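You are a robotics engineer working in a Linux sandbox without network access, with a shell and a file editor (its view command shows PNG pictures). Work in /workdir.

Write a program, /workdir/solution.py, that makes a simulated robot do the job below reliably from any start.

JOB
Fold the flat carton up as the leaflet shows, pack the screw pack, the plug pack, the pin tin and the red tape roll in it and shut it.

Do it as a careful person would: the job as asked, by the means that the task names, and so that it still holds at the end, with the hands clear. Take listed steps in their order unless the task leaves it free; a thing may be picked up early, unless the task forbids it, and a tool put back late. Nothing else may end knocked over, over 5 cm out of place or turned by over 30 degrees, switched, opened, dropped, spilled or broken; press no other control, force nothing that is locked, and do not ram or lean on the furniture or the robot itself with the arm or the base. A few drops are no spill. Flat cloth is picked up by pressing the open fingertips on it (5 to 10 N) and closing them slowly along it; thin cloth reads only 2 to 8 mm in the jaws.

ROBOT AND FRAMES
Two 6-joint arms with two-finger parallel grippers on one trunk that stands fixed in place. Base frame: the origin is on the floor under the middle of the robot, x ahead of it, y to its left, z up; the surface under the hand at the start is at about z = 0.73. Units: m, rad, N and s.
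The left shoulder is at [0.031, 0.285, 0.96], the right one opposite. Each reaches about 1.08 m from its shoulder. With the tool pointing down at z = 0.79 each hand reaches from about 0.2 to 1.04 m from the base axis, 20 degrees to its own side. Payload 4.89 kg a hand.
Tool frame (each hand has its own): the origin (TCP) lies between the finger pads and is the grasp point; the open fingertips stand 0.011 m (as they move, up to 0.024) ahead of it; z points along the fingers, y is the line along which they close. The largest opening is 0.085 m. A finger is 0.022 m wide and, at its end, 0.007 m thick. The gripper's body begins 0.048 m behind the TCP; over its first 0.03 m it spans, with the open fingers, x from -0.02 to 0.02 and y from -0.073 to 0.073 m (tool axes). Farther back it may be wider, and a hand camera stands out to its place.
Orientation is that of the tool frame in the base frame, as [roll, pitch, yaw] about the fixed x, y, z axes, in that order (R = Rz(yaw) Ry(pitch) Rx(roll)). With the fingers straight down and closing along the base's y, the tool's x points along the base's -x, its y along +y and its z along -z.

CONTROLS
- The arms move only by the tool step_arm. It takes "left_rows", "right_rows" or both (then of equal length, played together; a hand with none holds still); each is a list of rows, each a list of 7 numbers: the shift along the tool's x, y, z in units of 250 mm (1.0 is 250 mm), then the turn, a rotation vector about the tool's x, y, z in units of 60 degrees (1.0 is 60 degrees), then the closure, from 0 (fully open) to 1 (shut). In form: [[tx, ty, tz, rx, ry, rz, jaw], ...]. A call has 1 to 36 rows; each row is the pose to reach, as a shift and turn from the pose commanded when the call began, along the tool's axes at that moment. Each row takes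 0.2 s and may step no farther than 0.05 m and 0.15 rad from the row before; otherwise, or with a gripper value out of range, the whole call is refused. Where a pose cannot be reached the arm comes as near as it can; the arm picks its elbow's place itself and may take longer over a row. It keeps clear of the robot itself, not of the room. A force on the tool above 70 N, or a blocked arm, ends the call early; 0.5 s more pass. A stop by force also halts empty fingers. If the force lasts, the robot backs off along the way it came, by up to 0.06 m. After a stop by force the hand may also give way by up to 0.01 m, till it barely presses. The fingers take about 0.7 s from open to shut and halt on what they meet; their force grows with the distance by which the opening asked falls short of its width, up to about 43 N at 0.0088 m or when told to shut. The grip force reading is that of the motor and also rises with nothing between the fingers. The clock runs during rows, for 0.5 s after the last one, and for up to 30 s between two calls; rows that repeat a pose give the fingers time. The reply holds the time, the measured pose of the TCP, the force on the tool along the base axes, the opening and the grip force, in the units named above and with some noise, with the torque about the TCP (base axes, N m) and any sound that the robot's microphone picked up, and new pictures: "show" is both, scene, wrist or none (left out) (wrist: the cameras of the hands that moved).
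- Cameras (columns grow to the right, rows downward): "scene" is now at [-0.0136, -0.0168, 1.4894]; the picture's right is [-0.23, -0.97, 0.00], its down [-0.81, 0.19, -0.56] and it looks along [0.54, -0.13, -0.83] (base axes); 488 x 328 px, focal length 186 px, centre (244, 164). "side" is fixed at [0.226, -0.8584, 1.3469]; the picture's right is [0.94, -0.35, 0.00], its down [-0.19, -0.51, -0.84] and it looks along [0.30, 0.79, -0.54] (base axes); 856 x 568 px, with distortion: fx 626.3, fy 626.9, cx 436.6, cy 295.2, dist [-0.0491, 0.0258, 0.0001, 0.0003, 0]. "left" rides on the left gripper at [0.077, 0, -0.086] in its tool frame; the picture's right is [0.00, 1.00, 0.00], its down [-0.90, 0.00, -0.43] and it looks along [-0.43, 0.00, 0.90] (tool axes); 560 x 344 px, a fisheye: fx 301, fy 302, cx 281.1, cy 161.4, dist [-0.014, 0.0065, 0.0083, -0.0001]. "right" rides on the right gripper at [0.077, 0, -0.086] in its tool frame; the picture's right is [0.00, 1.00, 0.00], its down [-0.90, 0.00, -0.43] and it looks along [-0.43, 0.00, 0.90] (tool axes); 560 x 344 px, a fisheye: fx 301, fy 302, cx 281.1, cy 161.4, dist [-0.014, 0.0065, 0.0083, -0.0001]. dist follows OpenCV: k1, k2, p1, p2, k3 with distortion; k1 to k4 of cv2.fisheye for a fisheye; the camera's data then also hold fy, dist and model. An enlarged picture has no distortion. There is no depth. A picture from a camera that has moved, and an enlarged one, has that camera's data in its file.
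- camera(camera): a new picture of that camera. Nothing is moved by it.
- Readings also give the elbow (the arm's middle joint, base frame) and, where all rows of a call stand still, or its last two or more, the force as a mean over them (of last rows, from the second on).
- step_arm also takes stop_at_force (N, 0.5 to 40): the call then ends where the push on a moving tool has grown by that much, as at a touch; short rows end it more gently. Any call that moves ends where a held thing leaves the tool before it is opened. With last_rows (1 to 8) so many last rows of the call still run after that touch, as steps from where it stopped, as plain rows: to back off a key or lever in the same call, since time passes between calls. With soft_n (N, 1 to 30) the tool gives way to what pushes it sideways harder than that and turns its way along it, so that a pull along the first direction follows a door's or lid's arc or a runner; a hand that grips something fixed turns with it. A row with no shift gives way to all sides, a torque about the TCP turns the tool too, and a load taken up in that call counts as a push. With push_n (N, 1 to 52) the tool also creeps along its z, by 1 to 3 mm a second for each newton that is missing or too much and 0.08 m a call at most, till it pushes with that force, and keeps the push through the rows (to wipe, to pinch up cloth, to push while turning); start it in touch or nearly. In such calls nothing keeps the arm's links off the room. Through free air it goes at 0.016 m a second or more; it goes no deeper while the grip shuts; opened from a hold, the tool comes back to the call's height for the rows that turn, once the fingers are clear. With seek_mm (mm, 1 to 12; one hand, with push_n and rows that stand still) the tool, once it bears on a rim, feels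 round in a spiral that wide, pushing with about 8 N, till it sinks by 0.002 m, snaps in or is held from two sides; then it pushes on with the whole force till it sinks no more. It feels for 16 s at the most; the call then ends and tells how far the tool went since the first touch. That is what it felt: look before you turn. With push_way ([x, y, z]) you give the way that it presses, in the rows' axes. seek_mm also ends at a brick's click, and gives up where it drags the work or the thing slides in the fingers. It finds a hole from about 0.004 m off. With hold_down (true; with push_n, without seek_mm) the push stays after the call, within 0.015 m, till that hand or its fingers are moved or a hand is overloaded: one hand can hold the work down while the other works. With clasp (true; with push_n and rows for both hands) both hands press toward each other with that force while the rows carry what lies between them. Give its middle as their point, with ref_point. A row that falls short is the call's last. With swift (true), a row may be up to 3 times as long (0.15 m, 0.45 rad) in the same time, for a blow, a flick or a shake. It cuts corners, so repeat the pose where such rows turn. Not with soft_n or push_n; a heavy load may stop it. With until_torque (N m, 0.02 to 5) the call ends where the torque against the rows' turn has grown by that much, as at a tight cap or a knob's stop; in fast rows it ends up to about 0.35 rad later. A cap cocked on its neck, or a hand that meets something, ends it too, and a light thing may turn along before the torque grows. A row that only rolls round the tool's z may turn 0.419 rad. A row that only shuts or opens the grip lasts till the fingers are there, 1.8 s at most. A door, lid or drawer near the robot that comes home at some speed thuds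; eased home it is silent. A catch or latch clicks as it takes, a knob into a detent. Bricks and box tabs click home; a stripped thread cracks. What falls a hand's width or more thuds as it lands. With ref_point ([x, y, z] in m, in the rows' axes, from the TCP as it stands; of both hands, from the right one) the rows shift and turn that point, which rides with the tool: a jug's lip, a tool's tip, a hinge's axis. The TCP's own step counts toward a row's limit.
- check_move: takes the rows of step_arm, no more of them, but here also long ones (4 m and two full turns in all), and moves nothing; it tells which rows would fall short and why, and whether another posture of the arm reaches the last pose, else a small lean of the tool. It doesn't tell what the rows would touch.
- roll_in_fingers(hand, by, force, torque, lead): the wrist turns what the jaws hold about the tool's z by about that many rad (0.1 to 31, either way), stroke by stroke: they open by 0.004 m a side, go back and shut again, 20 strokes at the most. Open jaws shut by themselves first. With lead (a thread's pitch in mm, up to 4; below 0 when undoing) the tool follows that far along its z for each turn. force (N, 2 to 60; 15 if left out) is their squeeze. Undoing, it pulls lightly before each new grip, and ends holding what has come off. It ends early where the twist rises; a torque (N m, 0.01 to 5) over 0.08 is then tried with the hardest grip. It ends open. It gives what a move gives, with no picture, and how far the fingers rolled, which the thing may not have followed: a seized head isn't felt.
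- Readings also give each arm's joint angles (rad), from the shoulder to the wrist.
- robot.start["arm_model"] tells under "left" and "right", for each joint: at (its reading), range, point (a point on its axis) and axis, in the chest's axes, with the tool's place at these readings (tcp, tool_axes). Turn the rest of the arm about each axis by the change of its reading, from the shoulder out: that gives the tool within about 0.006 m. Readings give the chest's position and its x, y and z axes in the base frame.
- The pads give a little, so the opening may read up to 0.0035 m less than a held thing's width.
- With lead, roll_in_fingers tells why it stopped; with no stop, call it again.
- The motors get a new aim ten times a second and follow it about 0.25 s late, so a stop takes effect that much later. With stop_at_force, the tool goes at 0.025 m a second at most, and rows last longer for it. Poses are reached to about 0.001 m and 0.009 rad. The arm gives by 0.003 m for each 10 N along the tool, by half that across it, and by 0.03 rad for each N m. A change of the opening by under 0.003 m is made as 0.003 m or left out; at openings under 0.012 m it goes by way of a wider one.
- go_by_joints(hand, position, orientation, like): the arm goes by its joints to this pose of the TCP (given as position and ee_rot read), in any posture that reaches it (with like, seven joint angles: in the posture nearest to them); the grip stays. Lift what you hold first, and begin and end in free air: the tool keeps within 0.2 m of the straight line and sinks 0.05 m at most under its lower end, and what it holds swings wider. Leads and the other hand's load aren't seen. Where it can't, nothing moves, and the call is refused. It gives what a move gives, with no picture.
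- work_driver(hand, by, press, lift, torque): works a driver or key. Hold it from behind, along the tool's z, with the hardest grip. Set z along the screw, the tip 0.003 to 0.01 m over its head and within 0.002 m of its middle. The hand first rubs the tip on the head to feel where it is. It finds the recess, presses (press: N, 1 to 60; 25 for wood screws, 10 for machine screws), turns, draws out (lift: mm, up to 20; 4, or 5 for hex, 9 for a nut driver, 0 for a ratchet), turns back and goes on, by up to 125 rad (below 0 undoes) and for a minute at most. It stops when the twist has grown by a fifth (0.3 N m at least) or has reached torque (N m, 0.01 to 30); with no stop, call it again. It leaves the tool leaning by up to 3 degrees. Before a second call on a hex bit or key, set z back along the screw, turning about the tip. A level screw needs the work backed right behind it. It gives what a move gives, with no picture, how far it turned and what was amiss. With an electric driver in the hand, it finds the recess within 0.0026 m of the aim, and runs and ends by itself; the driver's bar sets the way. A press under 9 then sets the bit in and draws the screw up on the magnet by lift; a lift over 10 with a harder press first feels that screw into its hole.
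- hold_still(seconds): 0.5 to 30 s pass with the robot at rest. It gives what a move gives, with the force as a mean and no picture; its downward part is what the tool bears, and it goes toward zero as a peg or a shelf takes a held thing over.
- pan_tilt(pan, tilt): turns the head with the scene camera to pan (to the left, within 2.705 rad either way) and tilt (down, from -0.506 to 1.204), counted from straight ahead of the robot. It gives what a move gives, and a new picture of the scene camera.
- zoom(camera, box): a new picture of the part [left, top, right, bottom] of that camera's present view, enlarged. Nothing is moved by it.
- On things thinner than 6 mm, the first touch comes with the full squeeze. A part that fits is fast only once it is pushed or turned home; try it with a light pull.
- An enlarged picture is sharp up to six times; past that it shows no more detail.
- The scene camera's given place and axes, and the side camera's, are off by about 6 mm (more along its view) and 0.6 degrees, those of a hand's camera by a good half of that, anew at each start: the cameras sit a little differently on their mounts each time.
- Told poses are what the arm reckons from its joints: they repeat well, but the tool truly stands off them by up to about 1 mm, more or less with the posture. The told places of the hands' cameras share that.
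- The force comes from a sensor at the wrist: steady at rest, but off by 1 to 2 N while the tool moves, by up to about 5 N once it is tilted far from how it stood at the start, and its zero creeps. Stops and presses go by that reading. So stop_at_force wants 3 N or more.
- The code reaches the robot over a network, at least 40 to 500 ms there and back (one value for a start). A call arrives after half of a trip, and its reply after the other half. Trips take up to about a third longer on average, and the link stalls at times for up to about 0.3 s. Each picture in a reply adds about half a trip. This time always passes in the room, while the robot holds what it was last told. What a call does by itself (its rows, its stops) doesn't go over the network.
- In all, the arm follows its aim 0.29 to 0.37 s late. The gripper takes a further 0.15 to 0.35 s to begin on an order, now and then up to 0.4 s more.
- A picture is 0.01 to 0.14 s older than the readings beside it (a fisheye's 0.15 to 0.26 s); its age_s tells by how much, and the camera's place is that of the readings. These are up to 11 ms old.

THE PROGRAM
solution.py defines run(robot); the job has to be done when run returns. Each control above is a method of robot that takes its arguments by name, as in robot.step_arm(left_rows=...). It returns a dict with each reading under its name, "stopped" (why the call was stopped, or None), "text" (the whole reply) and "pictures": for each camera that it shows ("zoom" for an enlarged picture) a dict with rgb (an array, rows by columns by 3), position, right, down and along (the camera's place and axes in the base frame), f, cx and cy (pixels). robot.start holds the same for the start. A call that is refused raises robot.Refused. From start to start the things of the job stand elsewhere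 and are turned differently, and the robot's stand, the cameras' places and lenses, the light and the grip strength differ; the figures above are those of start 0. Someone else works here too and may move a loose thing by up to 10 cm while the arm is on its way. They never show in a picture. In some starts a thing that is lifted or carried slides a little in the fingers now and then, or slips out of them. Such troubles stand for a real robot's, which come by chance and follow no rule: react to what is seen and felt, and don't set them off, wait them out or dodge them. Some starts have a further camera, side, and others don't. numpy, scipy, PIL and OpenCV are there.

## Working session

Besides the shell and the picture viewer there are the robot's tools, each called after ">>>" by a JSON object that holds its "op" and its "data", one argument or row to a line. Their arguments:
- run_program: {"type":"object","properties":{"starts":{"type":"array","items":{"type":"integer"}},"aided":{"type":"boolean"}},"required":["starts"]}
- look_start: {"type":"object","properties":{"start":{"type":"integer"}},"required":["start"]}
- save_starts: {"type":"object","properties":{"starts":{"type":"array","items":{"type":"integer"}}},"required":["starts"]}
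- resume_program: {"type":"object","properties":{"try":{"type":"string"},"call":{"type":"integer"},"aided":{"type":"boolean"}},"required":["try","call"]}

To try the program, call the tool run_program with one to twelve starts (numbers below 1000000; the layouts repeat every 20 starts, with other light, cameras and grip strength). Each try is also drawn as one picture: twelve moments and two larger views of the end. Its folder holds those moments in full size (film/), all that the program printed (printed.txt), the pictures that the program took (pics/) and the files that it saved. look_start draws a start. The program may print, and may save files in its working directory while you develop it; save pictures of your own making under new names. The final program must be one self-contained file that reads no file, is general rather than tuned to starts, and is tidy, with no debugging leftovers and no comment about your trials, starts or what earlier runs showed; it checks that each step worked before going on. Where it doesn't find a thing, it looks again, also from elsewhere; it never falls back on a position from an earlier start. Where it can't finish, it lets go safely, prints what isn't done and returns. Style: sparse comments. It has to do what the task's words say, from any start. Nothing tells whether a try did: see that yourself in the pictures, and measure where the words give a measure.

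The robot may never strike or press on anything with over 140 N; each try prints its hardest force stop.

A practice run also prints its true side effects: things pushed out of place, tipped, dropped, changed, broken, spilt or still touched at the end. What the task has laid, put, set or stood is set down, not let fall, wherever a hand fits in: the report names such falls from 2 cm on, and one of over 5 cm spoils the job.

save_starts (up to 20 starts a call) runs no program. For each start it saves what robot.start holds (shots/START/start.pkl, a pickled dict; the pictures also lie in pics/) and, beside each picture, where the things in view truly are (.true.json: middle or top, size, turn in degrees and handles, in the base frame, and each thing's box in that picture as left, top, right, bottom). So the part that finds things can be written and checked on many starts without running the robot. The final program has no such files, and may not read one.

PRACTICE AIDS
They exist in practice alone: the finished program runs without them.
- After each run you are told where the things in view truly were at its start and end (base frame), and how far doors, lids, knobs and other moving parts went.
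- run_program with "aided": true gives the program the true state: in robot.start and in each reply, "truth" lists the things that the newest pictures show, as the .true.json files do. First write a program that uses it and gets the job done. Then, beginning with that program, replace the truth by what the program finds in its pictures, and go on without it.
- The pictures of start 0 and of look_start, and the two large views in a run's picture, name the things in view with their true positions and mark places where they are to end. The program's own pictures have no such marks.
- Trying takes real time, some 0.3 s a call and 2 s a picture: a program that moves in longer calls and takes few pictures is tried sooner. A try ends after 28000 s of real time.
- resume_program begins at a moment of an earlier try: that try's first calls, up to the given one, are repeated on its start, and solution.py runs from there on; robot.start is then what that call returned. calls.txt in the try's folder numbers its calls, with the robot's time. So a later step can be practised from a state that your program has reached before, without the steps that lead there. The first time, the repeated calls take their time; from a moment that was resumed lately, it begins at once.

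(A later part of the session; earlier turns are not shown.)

```bash
cd /workdir; cat src/job.py
```

```text
HELD = 38, 8  # angles of the back wall and the lid while the wings and the flap are folded


def on_panel(d, deg, length, lap):
    """Where the tip of an upright finger goes to hold a panel at this angle, lapping its edge."""
    e = swing(d, Z, deg)
    return length * e - HALF * swing(d, Z, deg + 90) - lap * (Z if deg < 90 else e)


def backing(points, m, R, thick=FINGER_T):
    """How far the fingers must back off along m to be just clear of these points."""
    q, w = points @ R, m @ R + 1e-9
    t = (q[None] - np.array([[-FINGER_W, -thick, -1], [FINGER_W, thick, 0]])[:, None]) / w
    enter, leave = t.min(0).max(1), t.max(0).min(1)
    return leave[enter < leave].max()


class Bench:
    """Knows where the carton is. Its frame has x along the front wall and y towards the lid.

    The hand at the front wall is called front, the one at the lid back."""
    LOOKOUTS = ((0.52, 0.17), (0.68, 0.30), (0.42, 0.34), (0.70, 0.15), (0.58, 0.48))

    def __init__(self, robot):
        self.A = Arms(robot)
        self.mounts = {h: np.zeros(6) for h in HANDS}
        self.angles, self.firm, self.loaded, self.mat_x = {}, set(), None, np.inf
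        self.set_carton(vec(0.5, 0, TABLE), np.pi)

    def set_carton(self, centre, yaw):
        self.c, self.yaw, self.C = np.array(centre, float), yaw, turn(Z, yaw)
        self.front, self.back = HANDS if self.C[1, 1] < 0 else HANDS[::-1]
        self.sides = (1, -1) if self.C[0, 0] > 0 else (-1, 1)  # far, near
        self.near = self.sides[1] * X
        self.upright = frame(-Z, self.near)

    def at(self, p, R, gap=0.0, x=0.0, y=0.0):
        """The pose that puts the point (x, y) of the fingertips' plane at p; p and R are in the carton's frame."""
        R = self.C @ R
        return Pose(self.c + self.C @ p - R @ vec(x, y, tip_reach(gap)), R, gap)

    def local(self, p):
        return (p - self.c) @ self.C

    def shift(self, h, d, gap=None):
        return self.A.aim[h].moved(self.C @ d, gap)

    def push(self, h):
        return -np.array(self.A.last[h + '_force']) @ self.C

    def play(self, paths, **options):
        why = self.A.play(paths, **options)
        if why:
            raise Trouble(why)

    def go(self, h, goals, step=0.03, angle=0.13):
        self.play({h: self.A.path(h, goals, step, angle)})

    def touch(self, h, goal, step=MM, force=3):
        """Feels its way towards goal and tells whether it met something."""
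        self.A.sync(h)
        return bool(self.A.play({h: self.A.path(h, goal, step)}, stop_at_force=force))

    def descend(self, h, goal, above):
        """Comes down to goal, where nothing should be in the way."""
        self.go(h, [goal.moved(above), goal.moved(0.65 * above)])
        if self.A.play({h: self.A.path(h, goal, 0.005)}, stop_at_force=7):
            raise Trouble('the hand met something on its way down')

    def grip(self, h, gap):
        self.go(h, [self.A.aim[h].moved(gap=gap)] * 3)
        return self.A.gap(h)

    def is_at(self, h, p, within):
        return np.linalg.norm(self.local(self.A.pose(h).tip()) - p) < within

    def top(self):
        return max(s[:, 2].max() for s in folded(self.c, self.yaw, self.angles))

    def route(self, h, goal):
        """A way to goal that keeps above the carton."""
        return [q.moved(max(self.top() + 0.06 - q.p[2], 0) * Z) for q in (self.A.aim[h], goal)] + [goal]

    def withdraw(self, hands=HANDS):
        """Puts down or lets go of what the hands hold and draws them back."""
        A = self.A
        for h in hands:
            A.sync(h)
            holds = h == self.loaded or (A.aim[h].gap == 0 and A.gap(h) > MM)
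            if h == self.loaded:
                self.touch(h, A.aim[h].moved((TABLE - A.aim[h].tip()[2]) * Z), 0.004)
                self.loaded = None
            if holds:
                A.play({h: [A.aim[h].moved(gap=min(A.gap(h) + 0.014, OPEN))] * 4})
            if holds or A.aim[h].tip()[2] < TABLE + 0.16:
                back = A.aim[h].moved(-0.08 * A.aim[h].R[:, 2])
                A.play({h: A.path(h, [back, back.moved(0.05 * Z)], 0.02)})

    def look(self, goals):
        """Takes the hands through lists of poses and returns their pictures."""
        goals = {h: [q.moved(gap=self.A.aim[h].gap) for q in g] if h == self.loaded else g for h, g in goals.items()}
        why = self.A.play({h: self.A.path(h, g + g[-1:] * 2, 0.04) for h, g in goals.items()}, show='wrist')
        if why:
            for h in goals:
                self.A.sync(h)
            self.A.play({h: [self.A.aim[h]] * 2 for h in goals}, show='wrist', tries=0)
        for h in goals:
            self.A.sync(h)
        poses = {h: self.A.pose(h) for h in HANDS}
        return [View(self.A.last['pictures'][h], h, poses, self.mat_x - 0.14) for h in goals]

    def look_out(self, x, y):
        return self.look({h: self.route(h, self.A.looking(h, vec(x, side * y, TABLE + 0.44), -Z, -X))
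                          for h, side in zip(HANDS, (1, -1))})

    def look_over(self, places):
        eye = 0.1 * self.near + 0.26 * Z
        along, top = self.C @ swing(-Z, -self.near, 22), self.C @ self.near
        return self.look({h: self.route(h, self.A.looking(h, self.c + self.C @ (eye + y * Y), along, top))
                          for h, y in places.items()})

    def calibrate(self, views, z_spread):
        """Finds the flat carton and the errors of the hand cameras' mounts together."""
        def model(x):
            return folded(x[:3], x[3], {}), dict(zip(HANDS, x[4:].reshape(2, 6)))
        spread = [0.02, 0.02, z_spread, 0.05] + ([0.003] * 3 + [0.005] * 3) * 2
        x, _, share = fit(views, 'card', model, [*self.c, self.yaw] + [0] * 12, spread)
        self.set_carton(x[:3], x[3])
        self.mounts = model(x)[1]
        return share

    def find_carton(self):
        for lookout in self.LOOKOUTS:
            views = self.look_out(*lookout)
            centre, yaw, self.mat_x = find_flat(views, self.mounts, TABLE + 0.013)
            self.set_carton(centre, yaw)
            if self.calibrate(views, 0.01) < 0.5:
                continue
            F, B = self.front, self.back
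            views += self.look({h: [self.A.looking(h, self.c + self.C @ vec(0, y, 0.25), -Z, self.C @ top)]
                                for h, y, top in ((F, -0.11, Y), (B, 0.24, -Y))})
            views += self.look_over({F: -0.08, B: 0.22})
            if self.calibrate(views, 0.01) < 0.7:
                continue
            self.go(F, self.at(0.015 * Z, self.upright, 0.02))
            self.touch(F, self.at(0.006 * Z, self.upright, 0.02), 0.003)
            if self.touch(F, self.at(-0.008 * Z, self.upright, 0.02)):
                self.c[2] = self.A.aim[F].tip()[2] - HALF
                self.calibrate(views, 0.0001)
                self.go(F, [self.shift(F, 0.05 * Z), self.at(vec(0, -0.12, 0.14), self.upright, OPEN)])
                return
        raise Trouble('the carton was not found')

    def measure(self, views, creases=()):
        """Returns the share of the carton's outline that these pictures bear out, and how far it has moved."""
        centre, yaw, angles, share = track(views, self.mounts, self.c, self.yaw, self.angles, self.firm, creases)
        moved = np.linalg.norm(centre - self.c)
        if share > 0.45 or (share > 0.25 and moved > 0.03):
            self.set_carton(centre, yaw)
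            self.angles = angles
        return share, moved

    def survey(self, places, *creases):
        """Measures where the carton is now, and how far these creases are bent."""
        for further, need in ((0, 0.65), (0, 0.6), (0.05, 0.6), (0, 0.55), (0.05, 0.5), (0.1, 0.45)):
            if need == 0.55:
                self.withdraw()
                creases = [name for name in PANELS if name in creases or (name in self.angles and name not in self.firm)]
                self.measure(self.look_out(self.c[0] + 0.03, 0.17))
            views = self.look_over({h: y + further * (1 if h == self.back else -1) for h, y in places.items()})
            share, moved = self.measure(views, creases)
            if share > need and moved < 0.03:
                return views
        raise Trouble('the carton is not seen as it should be')


class Folder(Bench):
    clicked = False

    def rest_on(self, h, p, lean):
        """Brings the shut fingers to rest on this point of the carton, ready to press it down."""
        out = Y if h == self.back else -Y
        R = frame(swing(-Z, -out, lean), out)
        self.go(h, [self.at(p + 0.14 * Z + 0.05 * out, R), self.at(p + 0.06 * Z, R)])
        if not (self.touch(h, self.at(p + 0.015 * Z, R), 0.005, 4) or self.touch(h, self.at(p - 0.003 * Z, R), 0.002, 4)):
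            raise Trouble('the carton is not under the hand')

    def pin(self, y):
        for _ in range(4):
            if self.is_at(self.back, y * Y + 0.007 * Z, 0.009):
                return
            self.withdraw([self.back])
            self.rest_on(self.back, y * Y + 0.001 * Z, 32)
            self.survey({self.front: -0.11})
        raise Trouble('the carton could not be held down')

    def press(self, h, force=29):
        self.A.sync(h)
        for _ in range(4):
            now = -self.push(h)[2]
            if now > 0.85 * force:
                break
            self.go(h, self.A.aim[h].moved(-(force - now) / 2200 * vec(0.15, 0, 1)), 0.004)

    def ease(self, h):
        if -self.push(h)[2] < 8:
            self.A.sync(h)
        self.go(h, self.A.aim[h].moved(self.A.pose(h).p - self.A.aim[h].p + MM * Z), 0.004)

    def catch_edge(self, edge, d, R, gap, x, force):
        """Stands the fingers beside the edge of a flat panel and presses them against it."""
        h = self.front

        def beside(out, up):
            return self.at(edge + (out * d + up * Z) * MM, R, gap, x)
        # Coming from the card's side nudges away anything that lies close to the edge.
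        self.go(h, [beside(-18, 100), beside(-18, 8), beside(10, 8), beside(4, 5)], 0.02)
        low = self.shift(h, 0.3 * MM * Z) if self.touch(h, beside(4, -5)) else beside(4, -1.5)
        self.press(self.back)
        self.go(h, [low] * 2)
        zero = self.push(h)
        self.go(h, self.shift(h, -5.5 * MM * d), 0.5 * MM)
        for _ in range(6):
            now = -(self.push(h) - zero) @ d
            if now > 0.85 * force:
                break
            self.go(h, self.shift(h, -min((force - now) / 3500, 1.5 * MM) * d), 0.5 * MM)

    def walk_down(self, d, x):
        """Rocks the hand so that each finger in turn holds the lifted edge while the other steps down past it."""
        h, out = self.front, self.C @ d
        side = np.sign(np.cross(Z, out) @ self.A.aim[h].R[:, 1])
        for corner, axis, deg in ((1, Z, 4), (1, out, 12), (1, Z, -4), (-1, Z, -4), (-1, out, -12), (-1, Z, 4)):
            a = self.A.aim[h]
            pivot = a.p + a.R @ vec(x, corner * (a.gap / 2 + FINGER_T), tip_reach(a.gap))
            self.go(h, a.turned(pivot, turn(axis, side * rad(deg))), angle=0.05)

    def pry(self, name, hinge, d, length, force, rise, to):
        """Lifts a panel's edge by friction and swings the panel up. Returns the fingers' pose by its angle."""
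        h, gap = self.front, 20 * MM
        R = frame(-Z, d) if d[1] else self.upright
        x = -FINGER_W * np.sign(R[:, 0] @ d)

        def finger(deg):
            return self.at(hinge + on_panel(d, deg, length, 7 * MM), R, gap, x)
        t, squeeze = self.angles.get(name, 0), np.zeros(3)
        if t > 40:
            t -= 20
            self.press(self.back)
            self.descend(h, finger(t), 0.09 * Z)
        else:
            t = np.degrees(np.arcsin(rise / length))
            self.catch_edge(hinge + length * d, d, R, gap, x, force)
            self.go(h, [self.shift(h, length * (swing(d, Z, k * t) - d) - k * MM * d) for k in (0.1, 0.3, 0.6, 1)])
            self.walk_down(d, x)
            squeeze = (self.A.aim[h].p - finger(t).p) @ self.C

        def pressing(deg):
            fade = np.clip((75 - deg) / 35, 0, 1)
            return finger(deg).moved(fade * self.C @ (squeeze @ d * swing(d, Z, deg - t) + squeeze[2] * Z))
        self.go(h, [pressing(deg) for deg in np.arange(t + 4, to + 4, 4).clip(0, to)], 0.008)
        return finger

    def raise_side(self, s):
        """Card springs back, so it is bent well past upright and held there."""
        self.pin(0.025)
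        finger = self.pry(('side', s), 86.5 * MM * s * X - 0.012 * Y, s * X, 50 * MM, 11, 10 * MM, 165)
        self.A.wait(6)
        self.go(self.front, [finger(t) for t in range(160, 69, -10)] + [finger(70).moved(0.06 * Z)], 0.015)
        self.ease(self.back)
        self.angles.update({('side', s): 92, ('front ear', s): -40, ('back ear', s): -40})

    def fold_ear(self, end, s, to, hold):
        h, out = (self.front, -Y) if end == 'front ear' else (self.back, Y)
        hinge = (87 * s * X + 75.5 * out + 9 * Z) * MM

        def finger(deg):
            n = swing(out, -s * X, deg + 90)
            back = HALF + FINGER_W * abs(n[0]) + FINGER_T * abs(n[1])
            return self.at(hinge + 42 * MM * swing(out, -s * X, deg) - back * n, self.upright)
        start = int(min(self.angles[end, s], -38) - 22)
        self.descend(h, finger(start), 0.08 * Z)
        self.go(h, [finger(t) for t in range(start + 5, to, 10)] + [finger(to)], 0.01)
        if hold:
            self.A.wait(hold)
        self.go(h, [finger(t) for t in range(to, 44, -15)] + [finger(40), finger(40).moved(0.08 * Z)], 0.02)
        self.angles[end, s] = 85

    def fold_front_ear(self, s):
        self.pin(0.025)
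        self.press(self.back, 20)
        self.fold_ear('front ear', s, 155, 0)
        self.ease(self.back)

    def fold_back_ear(self, s):
        self.hold_front()
        self.fold_ear('back ear', s, 160, 5)

    def raise_front(self):
        self.pin(0.06)
        finger = self.pry('front', -79 * MM * Y, -Y, 105.5 * MM, 9, 14 * MM, 97)
        self.go(self.front, [finger(t) for t in (80, 65, 50, 38)])
        self.go(self.front, self.shift(self.front, 0.06 * Z - 0.02 * Y))
        self.angles.update(front=40, top=0, inner=0)

    def roll_front(self):
        """Rolls the front wall over the ears: one finger leads the inner wall, the other ends behind the outer."""
        h, R = self.front, self.upright
        inner = np.sign(R[1, 1])

        def finger(front, top, wall, gap=0.05):
            t = front + top + wall
            p = (-79 * Y + 50 * swing(-Y, Z, front) + 7 * swing(-Y, Z, front + top)) * MM
            p = p + on_panel(-Y, t, 47.5 * MM, 10 * MM)
            if t > 190:
                gap = min(gap, p[1] + 80.5 * MM + (265 - t) * 0.06 * MM)
            return self.at(p, R, gap, y=inner * (gap / 2 + FINGER_T * np.clip((190 - t) / 20, 0, 1)))
        way = (30, 0, 0), (88, 5, 5), (90, 45, 14), (90, 65, 14), (90, 80, 18), (90, 90, 40), (90, 90, 65)
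        way = np.maximum(way, (0, self.angles['top'] - 8, self.angles['inner'] - 8))
        self.descend(h, finger(*way[0]), 0.05 * Z)
        for a, b in zip(way, way[1:]):
            self.go(h, [finger(*angles) for angles in blend(a, b, 8)], 0.012)

    def lock_front(self):
        """Rolls the double wall in, pinches it low down and presses its tabs into their slots."""
        A, h, R = self.A, self.front, self.upright

        def pinch(z, gap):
            return self.at(vec(0, -80.5, z) * MM, R, gap * MM, y=-np.sign(R[1, 1]) * max(gap, 10) * MM / 2)
        self.pin(0.06)
        self.press(self.back)
        A.heard = ''
        if self.angles['front'] < 78:
            self.roll_front()
        else:
            self.descend(h, pinch(6, 45), 0.09 * Z)
        self.angles.update(front=90, top=90, inner=90)
        self.go(h, [pinch(6, 30)] * 2)
        self.go(h, [pinch(6, 20), pinch(6.5, 16), pinch(7, 12), pinch(7.5, 8), pinch(8, 0), pinch(8, 0)])
        foot = self.c + self.C @ vec(0, -80.5, 8) * MM
        for lean in (8, 0, 8, 0):
            self.go(h, pinch(8, 0).turned(foot, turn(self.C @ X, rad(lean))), angle=0.04)
        self.go(h, [pinch(8, 30)] * 3 + [pinch(70, 30)])
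        self.go(h, [self.at(vec(0, -73, z) * MM, R) for z in (66, 66, 66, 66, 55)])
        A.sync(h)
        for _ in range(7):
            self.go(h, self.shift(h, -3 * MM * Z), 1.5 * MM)
            if -self.push(h)[2] > 22:
                break
        self.go(h, self.shift(h, 0.05 * Z))
        self.clicked |= 'click' in A.heard
        self.ease(self.back)

    def hold_front(self):
        h, p = self.front, vec(0, -75.7, 20) * MM
        if not (self.is_at(h, p, 0.008) and self.A.aim[h].gap == 0):
            self.go(h, self.route(h, self.at(p + 0.04 * Z, self.upright, 0.035)))
            if self.touch(h, self.at(p + 0.002 * Z, self.upright, 0.035), 0.005, 4):
                raise Trouble('the front wall is not where it was')
            self.go(h, [self.at(p, self.upright)] * 4)
        if not 7 * MM < self.A.gap(h) < 13 * MM:
            raise Trouble('the front wall is not between the fingers')

    def let_go_front(self):
        self.grip(self.front, 0.03)
        self.go(self.front, self.shift(self.front, 0.08 * Z))

    def lid(self, back, lid=0):
        """The lid's crease, its direction and its inner normal, for these angles of the two back creases."""
        return (79 * Y + 50.2 * swing(Y, Z, back)) * MM, swing(Y, Z, back + lid), swing(Y, Z, back + lid + 90)

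    def on_lid(self, back, lid, along, gap):
        o, e, _ = self.lid(back, lid)
        return self.at(o + along * MM * e, frame(-e, self.near), gap)

    def has_lid(self):
        return self.A.aim[self.back].gap == 0 and MM < self.A.gap(self.back) < 6 * MM

    def take_lid(self):
        """The back hand takes the lid by its end. While that lies flat, the front hand tips the tray to lift it."""
        A, F, B = self.A, self.front, self.back
        self.hold_front()
        slope = self.angles.get('back', 0), self.angles.get('lid', 0)
        if slope[0] > 15:
            self.go(B, self.route(B, self.on_lid(*slope, 240, 0.07)) + [self.on_lid(*slope, 165, 0.07)])
        else:
            level, pivot = A.aim[F], vec(0, -80.5 * MM, -HALF)

            def tipped(deg):
                return level.turned(self.c + self.C @ pivot, turn(self.C @ X, rad(deg)))
            end, e = pivot + 0.400 * swing(Y, Z, 23.7), swing(Y, Z, 38)
            R = frame(-e, self.near)
            self.go(B, self.at(end + 0.06 * e + 0.02 * Z, R, 0.07))
            self.go(F, [tipped(t) for t in range(5, 26, 5)])
            self.go(B, self.at(end - 0.025 * e, R, 0.07), 0.015)
            shares = np.linspace(0.1, 1, 10)
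            self.play({F: [tipped(25 * (1 - k)) for k in shares],
                       B: [A.aim[B].towards(self.on_lid(45, 0, 165, 0.03), k) for k in shares]})
        self.go(B, [self.on_lid(45, 0, 165, 0.03), self.on_lid(45, 0, 130, 0.024)], 0.01)
        self.go(B, [self.on_lid(45, 0, 130, 0)] * 3)
        if not self.has_lid():
            raise Trouble('the lid is not between the fingers')

    def raise_back(self):
        """Bends the back wall upright and lets it sink back to a slope, still held by the lid."""
        self.take_lid()
        self.go(self.back, [self.on_lid(*a, 130, 0) for a in blend((45, 0), (90, 0), 9)])
        self.A.wait(4)
        self.go(self.back, [self.on_lid(*a, 130, 0) for a in blend((90, 0), HELD, 6)])
        self.angles.update(back=HELD[0], lid=HELD[1])
        self.let_go_front()

    def fold_wing(self, s):
        """A slanting finger slips under the wing from the side and straightens as the wing comes up."""
        if not self.has_lid():
            self.raise_back()
            self.survey({self.front: 0})
        h, d = self.front, s * X
        o, e, n = self.lid(*HELD)
        o = o + 82 * MM * d + 106 * MM * e

        def finger(deg):
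            R = frame(swing(-n, -d, np.interp(deg, (10, 70), (22, 0))), self.near)
            a, m = swing(d, n, deg), swing(d, n, deg - 90)
            card = o + np.arange(0, 42.3, 0.2)[:, None] * MM * a + HALF * m
            tip = o + np.interp(deg, (0, 30, 70, 100, 140), (45, 37, 32, 32, 27)) * MM * a
            return self.at(tip + backing(card - tip, m, R) * m, R)
        start = finger(0).moved(self.C @ (-0.007 * n))
        self.go(h, [start.moved(self.C @ v) for v in (0.025 * d + 0.06 * (Z - Y), 0.025 * d, 0 * d)])
        self.go(h, [finger(t) for t in range(0, 171, 5)], 0.012)
        self.A.wait(7)
        self.go(h, [self.shift(h, 0.05 * n + 0.012 * d), self.shift(h, 0.09 * n + 0.012 * d)], 0.01)
        self.angles['wing', s] = 93

    def fold_flap(self):
        h, (back, lid) = self.back, HELD

        def bent(lower, deg, gap=0.0, beyond=7):
            o, e, n = self.lid(back - lower, lid)
            a = swing(e, n, deg)
            return self.at(o + 147.9 * MM * e + beyond * MM * a, frame(-a, self.near), gap)
        if not self.has_lid():
            self.raise_back()
        self.hold_front()
        self.grip(h, 0.014)
        self.go(h, bent(0, 0, 0.014), 0.012)
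        self.go(h, [bent(0, 0)] * 3)
        self.go(h, [bent(*a) for a in blend((0, 0), (22, 115), 20)])
        self.go(h, [bent(*a) for a in blend((22, 115), (6, 55), 10)])
        self.angles.update(back=33, lid=0, flap=55 * self.has_lid())
        self.go(h, [bent(6, 55, 0.04)] * 3 + [bent(6, 55, 0.06, 70)])
        self.let_go_front()

    def lid_finger(self, back, lid, along, lean):
        """The open hand with its upper finger on the lid; without along, the lower one backs the back wall."""
        o, e, n = self.lid(back, lid)
        R, gap = frame(swing(-Z, -Y, lean), self.near), 0.07
        card = o + np.arange(149.0)[:, None] * MM * e - HALF * n
        if along:
            tip, m = o + along * MM * e, -n
        else:
            tip, m = (81 * MM - (gap + FINGER_T / 2) * np.cos(rad(lean))) * Y, Z
        tip = tip + backing(card - tip, m, R, FINGER_T / 2) * m
        return self.at(tip, R, gap, y=np.sign(R[2, 1]) * (gap + FINGER_T) / 2)

    def lower_lid(self):
        F, B = self.front, self.back
        self.rest_on(F, vec(0, -76 * MM, 0.051), 35)
        self.press(F, 22)
        way = (22, 0, 128, 45), (60, 5, 128, 45), (90, 15, 70, 45), (90, 35, 65, 40), (90, 55, 68, 32)
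        start = self.lid_finger(*way[0])
        self.go(B, self.route(B, start.moved(0.09 * self.C @ swing(Y, Z, 45))) + [start])
        for a, b in zip(way, way[1:]):
            self.go(B, [self.lid_finger(*k) for k in blend(a, b, 8)], 0.015)
        self.go(B, self.lid_finger(90, 63, 0, 30), 0.004)

    def tuck_flap(self):
        F, B, R = self.front, self.back, frame(-Z, -Y)

        def finger(lid, flap):
            o, e, n = self.lid(90, lid)
            return self.at(o + 147.9 * MM * e + 31 * MM * swing(e, n, flap) + HALF * swing(e, n, flap - 90), R, x=-FINGER_W)
        self.ease(F)
        self.go(F, [self.shift(F, -0.04 * Y + 0.02 * Z), self.at(vec(0, -0.135, 0.13), R), finger(62, 30)])
        self.A.sync(F)
        self.go(F, [finger(62, flap) for flap in range(35, 106, 5)])
        lids = np.arange(64, 77, 2)
        self.play({B: [self.lid_finger(90, lid + 1, 0, 30) for lid in lids],
                   F: [finger(lid, 105 - (lid - 62) * 0.2) for lid in lids]})
        self.go(B, [self.lid_finger(90, lid, 0, 30) for lid in (79, 81)])
        self.go(F, self.shift(F, -0.05 * Y + 0.03 * Z))
        self.go(B, [self.lid_finger(90, lid, 0, 30) for lid in range(82, 95, 2)])
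        self.A.wait(3)
        self.go(B, self.shift(B, 0.1 * swing(Z, Y, 20)))
        self.angles.update(back=89, lid=91, flap=88)
```

```bash
cd /workdir; cat src/pack.py src/main.py src/dbg.py; cat sum.sh lg.sh res.py
```

```text
class Packer(Folder):
    PLACES = {'screw pack': (-37, -29), 'plug pack': (37, 32), 'pin tin': (-31, 32), 'red tape roll': (31, -29)}

    def __init__(self, robot):
        super().__init__(robot)
        self.places = {name: vec(*place) * MM for name, place in self.PLACES.items()}
        self.colour = {name: name for name in ITEMS}
        self.sighted, self.mistaken, self.packed, self.slid = {}, [], set(), np.zeros(3)
        self.packer, self.span = self.front, 0

    def note(self, views):
        for name in ITEMS.keys() - self.packed:
            wrong = [p for other, p in self.mistaken if other == name]
            found = [(worth, p) for view in views
                     for worth, p in spots(view, name, self.colour[name], self.mounts[view.hand], self.c[2] + 0.008)
                     if abs(p[0] - self.mat_x) < 0.25 and all(np.linalg.norm(p - q) > 0.03 for q in wrong)]
            if found:
                self.sighted[name] = max(found, key=lambda f: f[0])[1]

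    def lies_in_place(self, name, views):
        if name not in self.sighted or np.abs(self.local(self.sighted[name])[:2] - self.places[name]).max() > 0.014:
            return False
        return item_pose(views, name, self.colour[name], self.mounts, self.sighted[name])[2] > 0.5

    def look_inside(self, name):
        """Looks into the box and tells whether the thing lies in its place. Those packed before are checked too."""
        wanted, self.packed = self.packed | {name}, set()
        self.sighted = {other: p for other, p in self.sighted.items() if other not in wanted}
        for y in (0, 0.04, -0.04):
            views = self.survey({self.packer: y})
            self.note(views)
            self.packed |= {other for other in wanted - self.packed if self.lies_in_place(other, views)}
            if self.packed == wanted:
                break
        return name in self.packed

    def park(self, *hands):
        places = dict(zip(HANDS, (vec(0.45, self.c[1] + side * 0.36, TABLE + 0.28) for side in (1, -1))))
        self.A.play({h: self.A.path(h, self.route(h, Pose(places[h], downward(0), OPEN)), 0.04) for h in hands})

    def examine(self, name):
        """Looks closely where the thing was sighted. Returns its middle and its axes if it is there."""
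        near, views = self.sighted.pop(name), []
        self.packer, other = HANDS if near[1] > self.c[1] else HANDS[::-1]
        self.park(other)
        for deg in (-40, 40):
            above = Pose(vec(*near[:2], max(self.c[2] + 0.16, self.top() + 0.035)), downward(deg), OPEN)
            views += self.look({self.packer: [above] if views else self.route(self.packer, above)})
        self.note(views)
        if name in self.sighted and np.linalg.norm(self.sighted[name] - near) > 0.03:
            return None
        middle, axes, share = item_pose(views, name, self.colour[name], self.mounts, self.sighted.get(name, near))
        if share > 0.6:
            self.sighted[name] = middle
            return middle, axes
        self.mistaken.append((name, self.sighted.pop(name, near)))
        return None

    def find_item(self, name):
        for colour in self.colour[name], UNDERSIDES.get(name, name), name:
            self.colour[name], self.mistaken = colour, []
            for lookout in (None, *self.LOOKOUTS):
                if lookout:
                    self.note(self.look_out(*lookout))
                for _ in range(3):
                    if name in self.sighted and (found := self.examine(name)):
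                        return found
        raise Trouble(f'the {name} was not found')

    def grasp_for(self, name, middle, axes):
        """The grasp with most room round it, and that room. It leans halfway to a thing that lies aslant."""
        length, width, _ = ITEMS[name]
        n = unit(axes[:, 2] + Z)
        others = [item_shape(other) + p for other, p in self.sighted.items() if other != name]
        points = filled(folded(self.c, self.yaw, self.angles)[1:] + others)
        stand = np.array([(self.mat_x + 0.19 + 0.7 * z, middle[1] + y, TABLE + z)
                          for z in np.arange(0, 0.26, 0.01) for y in np.arange(-0.12, 0.12, 0.01)])
        ways = [(swing(-X, Y, deg), width) for deg in range(-120, 121, 15)]
        if length:
            ways = [(s * axes[:, i], span) for i, span in enumerate((width, length)) for s in (1, -1)]
        poses = [Pose(middle + n * (tip_reach(span) - 4 * MM), frame(-n, x), span + 0.018) for x, span in ways if x[0] < 0.7]

        def room(q):
            return min(clearance(q.moved(up * n), points) for up in np.arange(0, 0.17, 0.02))

        def worth(q):
            liking = -0.002 * q.R[0, 0] - 0.015 * abs(q.R[2, 1]) - 0.3 * q.gap
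            return min(room(q), 0.012) + np.clip(clearance(q, stand), -0.01, 0.012) / 2 + liking
        best = max(poses, key=worth)
        return best, room(best)

    def slide(self, d):
        """Slides the box over the mat by its front wall."""
        self.park(self.back)
        self.hold_front()
        self.go(self.front, self.A.aim[self.front].moved(d), 0.008)
        self.sighted |= {name: self.sighted[name] + d for name in self.packed}
        self.c, self.slid = self.c + d, self.slid + d
        self.let_go_front()

    def take(self, h, name, middle, axes, grasp):
        up, self.span = -grasp.R[:, 2], grasp.gap - 0.018
        high = grasp.moved((self.top() + 0.04 - grasp.p[2]) / up[2] * up)
        view, = self.look({h: [Pose(high.p, downward(0), grasp.gap), high, grasp.moved(0.05 * up)]})
        expected = view.draw([item_shape(name) @ axes.T + middle], self.mounts[h]) & view.seen
        self.note([view])
        if (view.mask(self.colour[name]) & expected).sum() < 0.55 * expected.sum():
            raise Trouble(f'the {name} has moved')
        self.go(h, grasp.moved(0.028 * up))
        if self.touch(h, grasp, 0.003, 4):
            if (self.A.aim[h].p - grasp.p) @ up > 0.007:
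                raise Trouble(f'a finger met something at the {name}')
            self.go(h, self.A.aim[h].moved(MM * up))
        if abs(self.grip(h, self.span - 0.006) - self.span) > 0.004:
            self.grip(h, grasp.gap)
            raise Trouble(f'the {name} is not rightly between the fingers')
        self.loaded = h
        self.sighted.pop(name, None)

    def check_load(self, h, name):
        if self.A.gap(h) < self.span - 0.0045:
            self.loaded = None
            raise Trouble(f'the {name} slipped')

    def over_place(self, h, name, z):
        return self.at(vec(*self.places[name], z * MM), frame(-Z, Y if h == self.back else -Y), self.A.aim[h].gap)

    def carry(self, h, name):
        """Carries the thing low, round the open lid, to above its place."""
        now, end, lane = self.A.aim[h], self.over_place(h, name, 80), 0.165
        x, y, _ = self.local(now.tip())
        way = [(x, y), (x, y)]
        if y > 0.08:
            lid_x = (self.c + self.C @ (0.2 * Y))[0]
            side = np.sign(x) if abs(x) > 0.08 else self.sides[int(lid_x > self.mat_x - 0.02)]
            out, beyond = side * max(abs(x), lane), max(y, 0.325)
            way[1:] = [(out, y)] if abs(x) > y - 0.16 else [(x, beyond), (out, beyond)]
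            way += [(side * lane, min(y, 0.25)), (side * lane, self.places[name][1])]

        def low(p, deg):
            z = np.interp(np.abs(p).max(), (0.13, 0.16), (0.08, 0.036))
            return self.at(vec(*p, z), self.C.T @ downward(deg), now.gap)
        way, yaws = way + [self.places[name]], [np.degrees(np.arctan2(q.R[1, 0], -q.R[0, 0])) for q in (now, end)]
        poses = [now.moved(0.02 * Z), low(way[0], yaws[0]), low(way[1], yaws[0]), low(way[1], np.mean(yaws))]
        for a, b in zip(way[1:], way[2:]):
            poses += [low(p, yaws[1]) for p in [a, *blend(a, b, np.linalg.norm(np.subtract(a, b)) // 0.024 + 1)]]
        why = self.A.play({h: self.A.path(h, poses, 0.03)}, carrying=True)
        self.check_load(h, name)
        if why:
            raise Trouble(why)

    def set_down(self, h, name):
        """Makes sure of where the box is, lowers the thing until it stands, and only then lets go."""
        centre, _, _, share = track(self.look({h: [self.A.aim[h]]}), self.mounts, self.c, self.yaw, self.angles, self.firm, ())
        for doubt in (share < 0.3 or np.linalg.norm(centre - self.c) > 0.007, True):
            if doubt:
                self.survey({h: 0})
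            self.check_load(h, name)
            self.go(h, [self.over_place(h, name, 80), self.over_place(h, name, 68)])
            self.touch(h, self.over_place(h, name, 2), 0.004)
            if self.local(self.A.aim[h].tip())[2] < 0.04:
                break
        self.grip(h, self.span + 0.01)
        self.loaded = None
        self.go(h, self.shift(h, 0.1 * Z))

    def pack(self, name):
        middle, axes = self.find_item(name)
        grasp, room = self.grasp_for(name, middle, axes)
        x, y, _ = self.local(middle)
        if max(abs(x), abs(y)) < 0.08:
            if room < -MM:
                self.places[name] = vec(x, y)
                return
        elif room < 0.005 and abs(x) < 0.17 and -0.14 < y < 0.32 and np.linalg.norm(self.slid) < 0.08:
            self.slide(0.03 * self.C @ unit(vec(-x, np.clip(y, 0, 0.15) - y, 0)))
            return
        self.take(self.packer, name, middle, axes, grasp)
        self.carry(self.packer, name)
        self.set_down(self.packer, name)


class Job(Packer):
    def attempt(self, act, worked, tries=4):
        """Repeats a step until it is seen to have worked."""
        for _ in range(tries):
            try:
                act()
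            except Trouble as why:
                print('Trying again:', why)
                self.withdraw()
            if worked():
                return
        raise Trouble('it did not work in several tries')

    def bend(self, act, crease, least, places, *others):
        def worked():
            self.survey(places, crease, *others)
            return self.angles[crease] > least
        self.attempt(act, worked)

    def sides_up(self):
        for s in self.sides:
            self.bend(lambda: self.raise_side(s), ('side', s), 82, {self.front: -0.1}, ('front ear', s))

    def front_ears_in(self):
        for s in self.sides:
            self.bend(lambda: self.fold_front_ear(s), ('front ear', s), 62, {self.front: -0.12})

    def front_up(self):
        self.bend(self.raise_front, 'front', 25, {self.front: -0.14})

    def front_locked(self):
        def worked():
            self.survey({self.front: -0.14}, 'front')
            if self.angles['front'] < 78:
                self.clicked = False
                self.angles.update(top=45, inner=35)
                self.survey({self.front: -0.14}, 'front', 'top', 'inner')
            return self.clicked
        self.attempt(self.lock_front, worked)
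        tray = dict(front=89.5, top=92, inner=88) | {(k, s): 90.3 for k in ('side', 'front ear') for s in self.sides}
        self.angles.update(tray)
        self.firm = set(tray)
        self.withdraw([self.back])

    def back_ears_in(self):
        self.survey({self.front: -0.14, self.back: 0.2}, *(('back ear', s) for s in self.sides))
        for s in self.sides:
            self.bend(lambda: self.fold_back_ear(s), ('back ear', s), 70, {self.back: 0.2})

    def back_up(self):
        def worked():
            if self.has_lid():
                self.survey({self.front: 0.03})
            else:
                self.survey({self.front: -0.1, self.back: 0.28}, 'back')
            return self.has_lid()
        self.attempt(self.raise_back, worked)

    def wings_in(self):
        for s in self.sides:
            self.bend(lambda: self.fold_wing(s), ('wing', s), 84, {self.front: 0.09})

    def flap_in(self):
        def worked():
            self.note(self.survey({self.front: -0.1, self.back: 0.28}))
            return self.angles.get('flap', 0) > 35
        self.attempt(self.fold_flap, worked)

    def all_packed(self):
        for _ in range(4):
            for name in ITEMS:
                if name not in self.packed:
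                    self.attempt(lambda: self.pack(name), lambda: self.look_inside(name), 8)
            if np.linalg.norm(self.slid) > 0.01:
                self.slide(-self.slid)
            self.survey({self.front: -0.1, self.back: 0.28})
            if self.packed == set(ITEMS):
                return
        raise Trouble('not all things are seen in the box')

    def lid_shut(self):
        def act():
            self.lower_lid()
            self.tuck_flap()

        def worked():
            self.survey({self.front: -0.14, self.back: 0.14}, 'lid', 'back')
            return self.angles['back'] > 80 and self.angles['back'] + self.angles['lid'] > 174
        self.attempt(act, worked)


def run(robot):
    job = Job(robot)
    steps = [(job.find_carton, 'find the carton'), (job.sides_up, 'raise the sides'),
             (job.front_ears_in, 'turn in the front ears'), (job.front_up, 'raise the front wall'),
             (job.front_locked, 'roll and lock the front wall'), (job.back_ears_in, 'turn in the back ears'),
             (job.back_up, 'raise the back wall'), (job.wings_in, "fold the lid's wings"),
             (job.flap_in, "fold the lid's flap"), (job.all_packed, 'pack the four things'), (job.lid_shut, 'shut the lid')]
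    try:
        while steps:
            steps[0][0]()
            steps.pop(0)
        print('The carton is folded, packed and shut.')
    except Exception as why:
        print(f'Stopped: {why}. Not done:', ', '.join(what for _, what in steps))
    job.withdraw()
    job.park(*HANDS)


# ---- practice only ----
import sys as _sys, time as _time, pickle as _pickle, base64 as _b64
_LOG = open('log.txt', 'w')
TRUTH = {}
SNAP = set()
NCALL = [0]
def log(*a):
    print(*a, file=_LOG, flush=True)
def short(k):
    return ''.join(w[0] for w in k[0].split()) + '+-'[k[1] < 0] if isinstance(k, tuple) else k[:2]
def tname(k):
    if isinstance(k, tuple):
        return ('right ' if k[1] > 0 else 'left ') + ('lid wing' if k[0] == 'wing' else k[0])
    return {'front': 'front wall', 'top': 'wall top', 'inner': 'inner wall', 'back': 'back wall', 'lid': 'lid', 'flap': 'lid flap', 'bottom': '-'}[k]
def take_truth(r):
    for t in r.get('truth') or []:
        TRUTH[t['name'].replace('flat carton ', '')] = t
def truth_line(J):
    t = TRUTH.get('flat carton')
    if not t: return ''
    d = (np.array(t['centre']) - J.c) @ J.C * 1000
    s = f"true-est=({d[0]:.1f},{d[1]:.1f},{(t['yaw'] - np.degrees(J.yaw) + 180) % 360 - 180:.1f})" + (f" tilt{t['tilt']}" if t['tilt'] else '')
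    return s + ' ' + ' '.join(f"{short(k)}={TRUTH[tname(k)]['now']:.0f}" for k in PANELS if k[0] != 'tab' and abs(TRUTH.get(tname(k), {}).get('now', 0)) > 1.5)
def debug(J, robot):
    A = J.A
    take_truth(robot.start)
    cam = 'side' if 'side' in robot.start['pictures'] else 'scene'
    for name in ('step_arm', 'hold_still', 'zoom', 'camera'):
        def wrap(f):
            def g(**kw):
                NCALL[0] += 1
                r = f(**kw); take_truth(r); return r
            return g
        setattr(robot, name, wrap(getattr(robot, name)))
    pic = robot.start['pictures'][cam]
    def snap():
        q = (J.c + J.C @ vec(0, 0.04, 0.05) - pic['position']) @ np.column_stack([pic['right'], pic['down'], pic['along']])
        u, v, w = pic['cx'] + pic['f'] * q[0] / q[2], pic['cy'] + pic['f'] * q[1] / q[2], pic['f'] * 0.24 / q[2]
        H, W = pic['rgb'].shape[:2]
        robot.zoom(camera=getattr(J, 'cam', cam), box=[int(max(u - w, 0)), int(max(v - .8 * w, 0)), int(min(u + w, W)), int(min(v + .8 * w, H))])
        log(f'      snap #{NCALL[0]}', truth_line(J))
    J.snap = snap
    play, depth = A.play, [0]
    def logged(paths, *args, **kw):
        f, names = _sys._getframe(1), []
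        while f and f.f_code.co_name != 'run':
            if f.f_code.co_name not in ('go', 'play', 'logged', '<lambda>', 'w', 'wm'): names.append(f'{f.f_code.co_name}:{f.f_lineno}')
            f = f.f_back
        want = {h: p[-1] for h, p in paths.items()}
        n = max(len(p) for p in paths.values())
        clear = min(apart(*[paths[h][min(i, len(paths[h]) - 1)] if h in paths else A.aim[h] for h in HANDS]) for i in range(n))
        why = play(paths, *args, **kw)
        s = f"#{NCALL[0]} t={A.last['time']:.0f} {'<'.join(names[:2])}"
        for h in paths:
            q = A.pose(h)
            s += f" | {'F' if h == J.front else 'B'} tip={np.round(J.local(q.tip()) * 1000, 1).tolist()} F={np.round(J.push(h)).astype(int).tolist()} gap={q.gap * 1000:.1f}"
            e, a = np.linalg.norm(q.p - want[h].p) * 1000, np.degrees(np.linalg.norm(rotvec(q.R.T @ want[h].R)))
            if e > 2 or a > 1.5: s += f' ERR={e:.0f}mm,{a:.0f}d'
        for h in HANDS:
            if h not in paths and np.linalg.norm(J.push(h)) > 4: s += f" oF={np.round(J.push(h)).astype(int).tolist()}"
        if clear < 0.02: s += f' CLEAR={clear * 1000:.0f}'
        keys = ('time', 'left', 'right', 'chest', 'head', 'truth', 'picture')
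        more = [l[:150] for l in A.last['text'].splitlines() if l.strip() and not l.startswith(keys)]
        more += [l[:200] for l in A.last['text'].splitlines() if 'out of reach' in l]
        log(s, *(['STOP ' + why[:60]] if why else more))
        if SNAP & {n.split(':')[0] for n in names[:1]}: snap()
        return why
    A.play = logged
    measure = J.measure
    def wm(*a):
        c0, y0 = J.c.copy(), J.yaw
        out = measure(*a)
        d = J.local(c0) * -1000
        log(f"   SURVEY moved=({d[0]:.1f},{d[1]:.1f},{np.degrees(J.yaw - y0):.1f}) share={out[0]:.2f}", ' '.join(f'{short(k)}={v:.0f}' for k, v in J.angles.items() if k not in J.firm), '||', truth_line(J))
        save(J)
        return out
    J.measure = wm
    find = J.find_item
    def wf(name):
        m, R = find(name); h = J.packer; t = TRUTH.get(name)
        log('   ITEM', name, h, np.round(m, 3), f'tilt {np.degrees(np.arccos(R[2, 2])):.0f} share {SHARE[0]:.2f}', t and (np.round((t['centre'] - m) * 1000, 1), t['tilt']))
        return m, R
    J.find_item = wf
    gf = J.grasp_for
    def wg(*a):
        q, room = gf(*a); log(f'   GRASP room={room * 1000:.0f} yaw={np.degrees(np.arctan2(q.R[1, 0], -q.R[0, 0])):.0f} gap={q.gap * 1000:.0f}'); return q, room
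    J.grasp_for = wg
SHARE = [0]
_fit = fit
def fit(*a, **k):
    r = _fit(*a, **k); SHARE[0] = r[2]; return r
STATES = {}
def save(J):
    STATES[NCALL[0]] = {k: __import__('copy').deepcopy(v) for k, v in J.__dict__.items() if k != 'A' and not callable(v)}, {h: (q.p, q.R, q.gap) for h, q in J.A.aim.items()}, J.A.camera
    _pickle.dump(STATES, open('states.pkl', 'wb'))
def restore(J, blob, n):
    d, aims, J.A.camera = _pickle.loads(_b64.b64decode(blob))
    J.__dict__.update(d); J.A.aim = {h: Pose(*a) for h, a in aims.items()}; NCALL[0] = n
def balls(q):
    w = q.gap / 2
    b = [(0, s * (w + 0.004), z, 0.012) for s in (1, -1) for z in (0.005, -0.015)] + [(0, s * (0.02 + 0.7 * w), -0.055, 0.022) for s in (1, -1)]
    b += [(0, 0, z, 0.042) for z in (-0.1, -0.14, -0.18, -0.22)] + [(0, 0, -0.26, 0.06), (0.077, 0, -0.095, 0.025)]
    b = np.array(b); return b[:, :3] @ q.R.T + q.p, b[:, 3]
def apart(a, b):
    (p, r), (q, s) = balls(a), balls(b)
    return (np.linalg.norm(p[:, None] - q[None], axis=2) - r[:, None] - s[None]).min()
_init = Job.__init__
def _new(self, robot):
    _init(self, robot); debug(self, robot); JOB.append(self)
JOB = []
Job.__init__ = _new
_print = print
def print(*a, **k):
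    if 'file' not in k:
        import traceback
        log('PRINT', *a)
        if _sys.exc_info()[0] and 'Stopped' in a[0]: log(traceback.format_exc())
        a = (' '.join(map(str, a))[:110],)
    _print(*a, **k)
_run = run
def run(robot):
    _run(robot); J = JOB[0]
    log('END', truth_line(J), items_line(J))
def items_line(J):
    return ' '.join(f"{n[:4]}={np.round(J.local(np.array(TRUTH[n]['centre'])) * 1000).astype(int).tolist()},{TRUTH[n]['tilt']}" for n in ITEMS if n in TRUTH)
#!/bin/bash
for r in runs/$1_*; do r=${r#runs/}; echo "== $r"; bash lg.sh $r ${2:-170} | sed 's/fr=[0-9]* to=[0-9]* in=[0-9]* //; s/s[+-]=9[01] fe[+-]=[0-9]* //g' | grep -v "ITEM" | head -${3:-14}; grep -h "ITEM" runs/$r/log.txt | awk '{printf "%s ", $0}' | grep -oE "share [0-9.]+" | tr '\n' ' '; grep -h GRASP runs/$r/log.txt | tr -s ' ' | tr '\n' ' '; echo; done
#!/bin/bash
# short digest of a run's log
grep -nE "PRINT|ITEM|END|Traceback|Error|out of reach|CLEAR=-|CLEAR=[0-4]$|limit|share=0\.[0-6]|moved=\(-?[0-9]{2}|,-?[0-9]{2}\.[0-9],-?[0-9.]+\) share" runs/$1/log.txt | cut -c1-${2:-190}
"""res.py RUN CALL  < body   -> exp.py that resumes at the state saved at this (logged) call; prints the call number to resume from"""
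import sys,pickle,base64,re
from lib import measured
run,c=sys.argv[1],int(sys.argv[2])
S=pickle.load(open(f'runs/{run}/states.pkl','rb')); M,pic=measured(run)
import os,json,cv2
cam='side' if os.path.exists(f'runs/{run}/pics/000_side.png') else 'scene'
from vis import load
p=load(f'runs/{run}/pics/000_{cam}.png'); side={k:(list(map(float,p[k])) if k in('position','right','down','along') else float(p[k])) for k in ('position','right','down','along','f','cx','cy')}|{'rgb':p['rgb'].shape}
body=''.join('    '+l for l in sys.stdin.read().splitlines(True))
open('exp.py','w').write(f"BLOB = {base64.b64encode(pickle.dumps(S[c]))!r}\ndef run(robot):\n    P = robot.start['pictures']; one = next(iter(P.values()))\n    for h in HANDS: P.setdefault(h, one)\n    P['side'] = {side!r}; P['side']['rgb'] = np.zeros(P['side']['rgb'])\n    J = Job(robot); restore(J, BLOB, {c}); J.cam = {cam!r}\n    F, B = J.front, J.back; far, near = J.sides\n{body}\n    log('END', truth_line(J), items_line(J))\n")
t=re.search(rf'#{c} t=(\d+)',open(f'runs/{run}/log.txt').read()).group(1)
print('t',t,'pic',pic.get(c)); print([l[:70] for l in open(f'runs/{run}/calls.txt') if re.match(rf'\s*({c-1}|{c}|{c+1})\b',l)])
```

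```bash
cd /workdir; ls runs | tail -12; for r in 049_start10 049_start7; do echo == $r; grep -nE "take_lid|raise_back|let_go_front|fold_wing" runs/$r/log.txt | cut -c1-200 | head -24; done; echo; cat exp.py | cut -c1-200 | tail -30
```

```text
044_start10
044_start19
044_start8
044_start9
045_start10
046_start10
048_start10
049_start10
049_start19
049_start7
049_start8
050_start19
== 049_start10
133:#128 t=338 take_lid:853<raise_back:866 | B tip=[-0.4, 333.4, 216.8] F=[-1, 1, 2] gap=72.0
134:#129 t=340 take_lid:854<raise_back:866 | F tip=[-0.6, -84.5, 19.9] F=[0, 0, 0] gap=9.6
135:#130 t=343 take_lid:855<raise_back:866 | B tip=[-0.2, 266.2, 144.4] F=[-1, -1, 1] gap=72.0
136:#131 t=346 take_lid:857<raise_back:866 | F tip=[-0.5, -75.1, 20.4] F=[0, 1, 0] gap=9.6 | B tip=[0.2, 231.3, 151.9] F=[-1, 0, 3] gap=30.3
137:#132 t=348 take_lid:859<raise_back:866 | B tip=[0.4, 206.1, 127.6] F=[0, -2, 1] gap=23.7
138:#133 t=350 take_lid:860<raise_back:866 | B tip=[-0.0, 207.7, 126.9] F=[-1, -4, 2] gap=3.3
139:#134 t=352 raise_back:867<attempt:1145 | B tip=[0.9, 80.2, 180.0] F=[1, -3, 0] gap=3.3
140:#136 t=359 raise_back:869<attempt:1145 | B tip=[-0.2, 208.8, 125.0] F=[-2, 0, 0] gap=2.7
141:#137 t=361 grip:532<let_go_front:825 | F tip=[-0.1, -74.9, 21.0] F=[0, 0, 0] gap=30.3
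142:#138 t=363 let_go_front:826<raise_back:871 | F tip=[-0.6, -74.8, 100.6] F=[0, 0, 0] gap=30.3
145:#140 t=370 fold_wing:889<attempt:1145 | F tip=[-127.3, 215.2, 86.2] F=[0, 0, -2] gap=0.0
146:#141 t=378 fold_wing:890<attempt:1145 | F tip=[-57.7, 183.4, 117.2] F=[3, 2, -4] gap=0.0 ERR=2mm,0d
147:#143 t=389 fold_wing:892<attempt:1145 | F tip=[-68.7, 119.4, 178.1] F=[0, 1, -2] gap=0.0
150:#145 t=396 fold_wing:889<attempt:1145 | F tip=[127.5, 214.3, 85.7] F=[0, 1, -1] gap=0.0
151:#146 t=404 fold_wing:890<attempt:1145 | F tip=[57.8, 183.7, 115.8] F=[-2, 3, -4] gap=0.0
152:#148 t=414 fold_wing:892<attempt:1145 | F tip=[69.0, 119.9, 177.4] F=[1, 1, -2] gap=0.0
164:#159 t=444 grip:532<let_go_front:825 | F tip=[-0.2, -75.9, 20.8] F=[0, 0, 0] gap=30.3
165:#160 t=445 let_go_front:826<fold_flap:912 | F tip=[-0.0, -76.1, 100.3] F=[1, 0, 0] gap=30.3
== 049_start7
146:#137 t=334 take_lid:853<raise_back:866 | B tip=[-0.8, 332.8, 216.5] F=[1, 0, -1] gap=69.9 stops so far: 1, the hardest at 82 N
147:#138 t=336 take_lid:854<raise_back:866 | F tip=[-0.2, -84.1, 20.7] F=[0, 0, -1] gap=9.6 stops so far: 1, the hardest at 82 N
148:#139 t=338 take_lid:855<raise_back:866 | B tip=[-0.3, 265.1, 143.2] F=[1, 0, -2] gap=69.9 stops so far: 1, the hardest at 82 N
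149:#140 t=341 take_lid:857<raise_back:866 | F tip=[-0.2, -74.7, 20.6] F=[2, 0, -2] gap=9.6 | B tip=[-0.3, 231.2, 151.9] F=[1, 0, 0] gap=29.6 stops so far: 1, the hardest at 82 N
150:#141 t=343 take_lid:859<raise_back:866 | B tip=[-0.1, 206.3, 127.2] F=[1, -1, -1] gap=24.1 stops so far: 1, the hardest at 82 N
151:#142 t=344 take_lid:860<raise_back:866 | B tip=[-0.2, 207.6, 127.1] F=[1, -4, -1] gap=3.5 oF=[1, 3, -3] stops so far: 1, the hardest at 82 N
152:#143 t=347 raise_back:867<attempt:1145 | B tip=[0.3, 80.1, 180.8] F=[0, -3, -3] gap=3.2 oF=[1, 3, -3] stops so far: 1, the hardest at 82 N
153:#145 t=353 raise_back:869<attempt:1145 | B tip=[-0.4, 209.5, 125.5] F=[1, -2, -4] gap=2.9 oF=[1, 5, -2] stops so far: 1, the hardest at 82 N
154:#146 t=355 grip:532<let_go_front:825 | F tip=[0.1, -74.6, 21.3] F=[0, 0, 0] gap=30.4 stops so far: 1, the hardest at 82 N
155:#147 t=357 let_go_front:826<raise_back:871 | F tip=[0.3, -74.3, 101.3] F=[0, 0, 0] gap=30.4 stops so far: 1, the hardest at 82 N
158:#149 t=363 fold_wing:889<attempt:1145 | F tip=[-126.6, 213.8, 84.9] F=[-1, 0, -2] gap=0.0 stops so far: 1, the hardest at 82 N
159:#150 t=371 fold_wing:890<attempt:1145 | F tip=[-57.6, 182.5, 115.8] F=[2, 2, -4] gap=0.0 stops so far: 1, the hardest at 82 N
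160:#152 t=381 fold_wing:892<attempt:1145 | F tip=[-68.9, 118.6, 177.5] F=[0, 1, -2] gap=0.0 stops so far: 1, the hardest at 82 N
163:#154 t=388 fold_wing:889<attempt:1145 | F tip=[127.1, 214.3, 86.5] F=[1, 1, -2] gap=0.0 stops so far: 1, the hardest at 82 N
164:#155 t=396 fold_wing:890<attempt:1145 | F tip=[56.6, 183.5, 115.9] F=[-3, 3, -3] gap=0.0 stops so far: 1, the hardest at 82 N
165:#157 t=406 fold_wing:892<attempt:1145 | F tip=[68.9, 119.1, 177.9] F=[-1, 0, -2] gap=0.0 stops so far: 1, the hardest at 82 N
177:#168 t=433 grip:532<let_go_front:825 | F tip=[-0.1, -76.4, 20.8] F=[0, 0, 0] gap=30.4 stops so far: 1, the hardest at 82 N
178:#169 t=434 let_go_front:826<fold_flap:912 | F tip=[0.2, -76.1, 100.5] F=[0, 0, 0] gap=30.4 stops so far: 1, the hardest at 82 N

BLOB = b'gASVLAgAAAAAAAB9lCiMBm1vdW50c5R9lCiMBGxlZnSUjBZudW1weS5fY29yZS5tdWx0aWFycmF5lIwMX3JlY29uc3RydWN0lJOUjAVudW1weZSMB25kYXJyYXmUk5RLAIWUQwFilIeUUpQoSwFLBoWUaAeMBWR0eXBllJOUjAJmOJSJiIeUUpQoSwOMATy
def run(robot):
    P = robot.start['pictures']; one = next(iter(P.values()))
    for h in HANDS: P.setdefault(h, one)
    P['side'] = {'position': [0.8627, 0.765, 1.8107], 'right': [-0.8602, 0.5099, 0.0], 'down': [0.3836, 0.6472, -0.6587], 'along': [-0.3359, -0.5667, -0.7524], 'f': 712.3, 'cx': 436.6, 'cy': 295.2, 'r
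    J = Job(robot); restore(J, BLOB, 126); J.cam = 'side'
    F, B = J.front, J.back; far, near = J.sides
    SNAP.update({'take_lid','raise_back','fold_wing'})
    J.back_up()
    J.fold_wing(far); J.survey({F:0.09},('wing',far))
    J.fold_wing(near); J.survey({F:0.09},('wing',near))

    log('END', truth_line(J), items_line(J))
```

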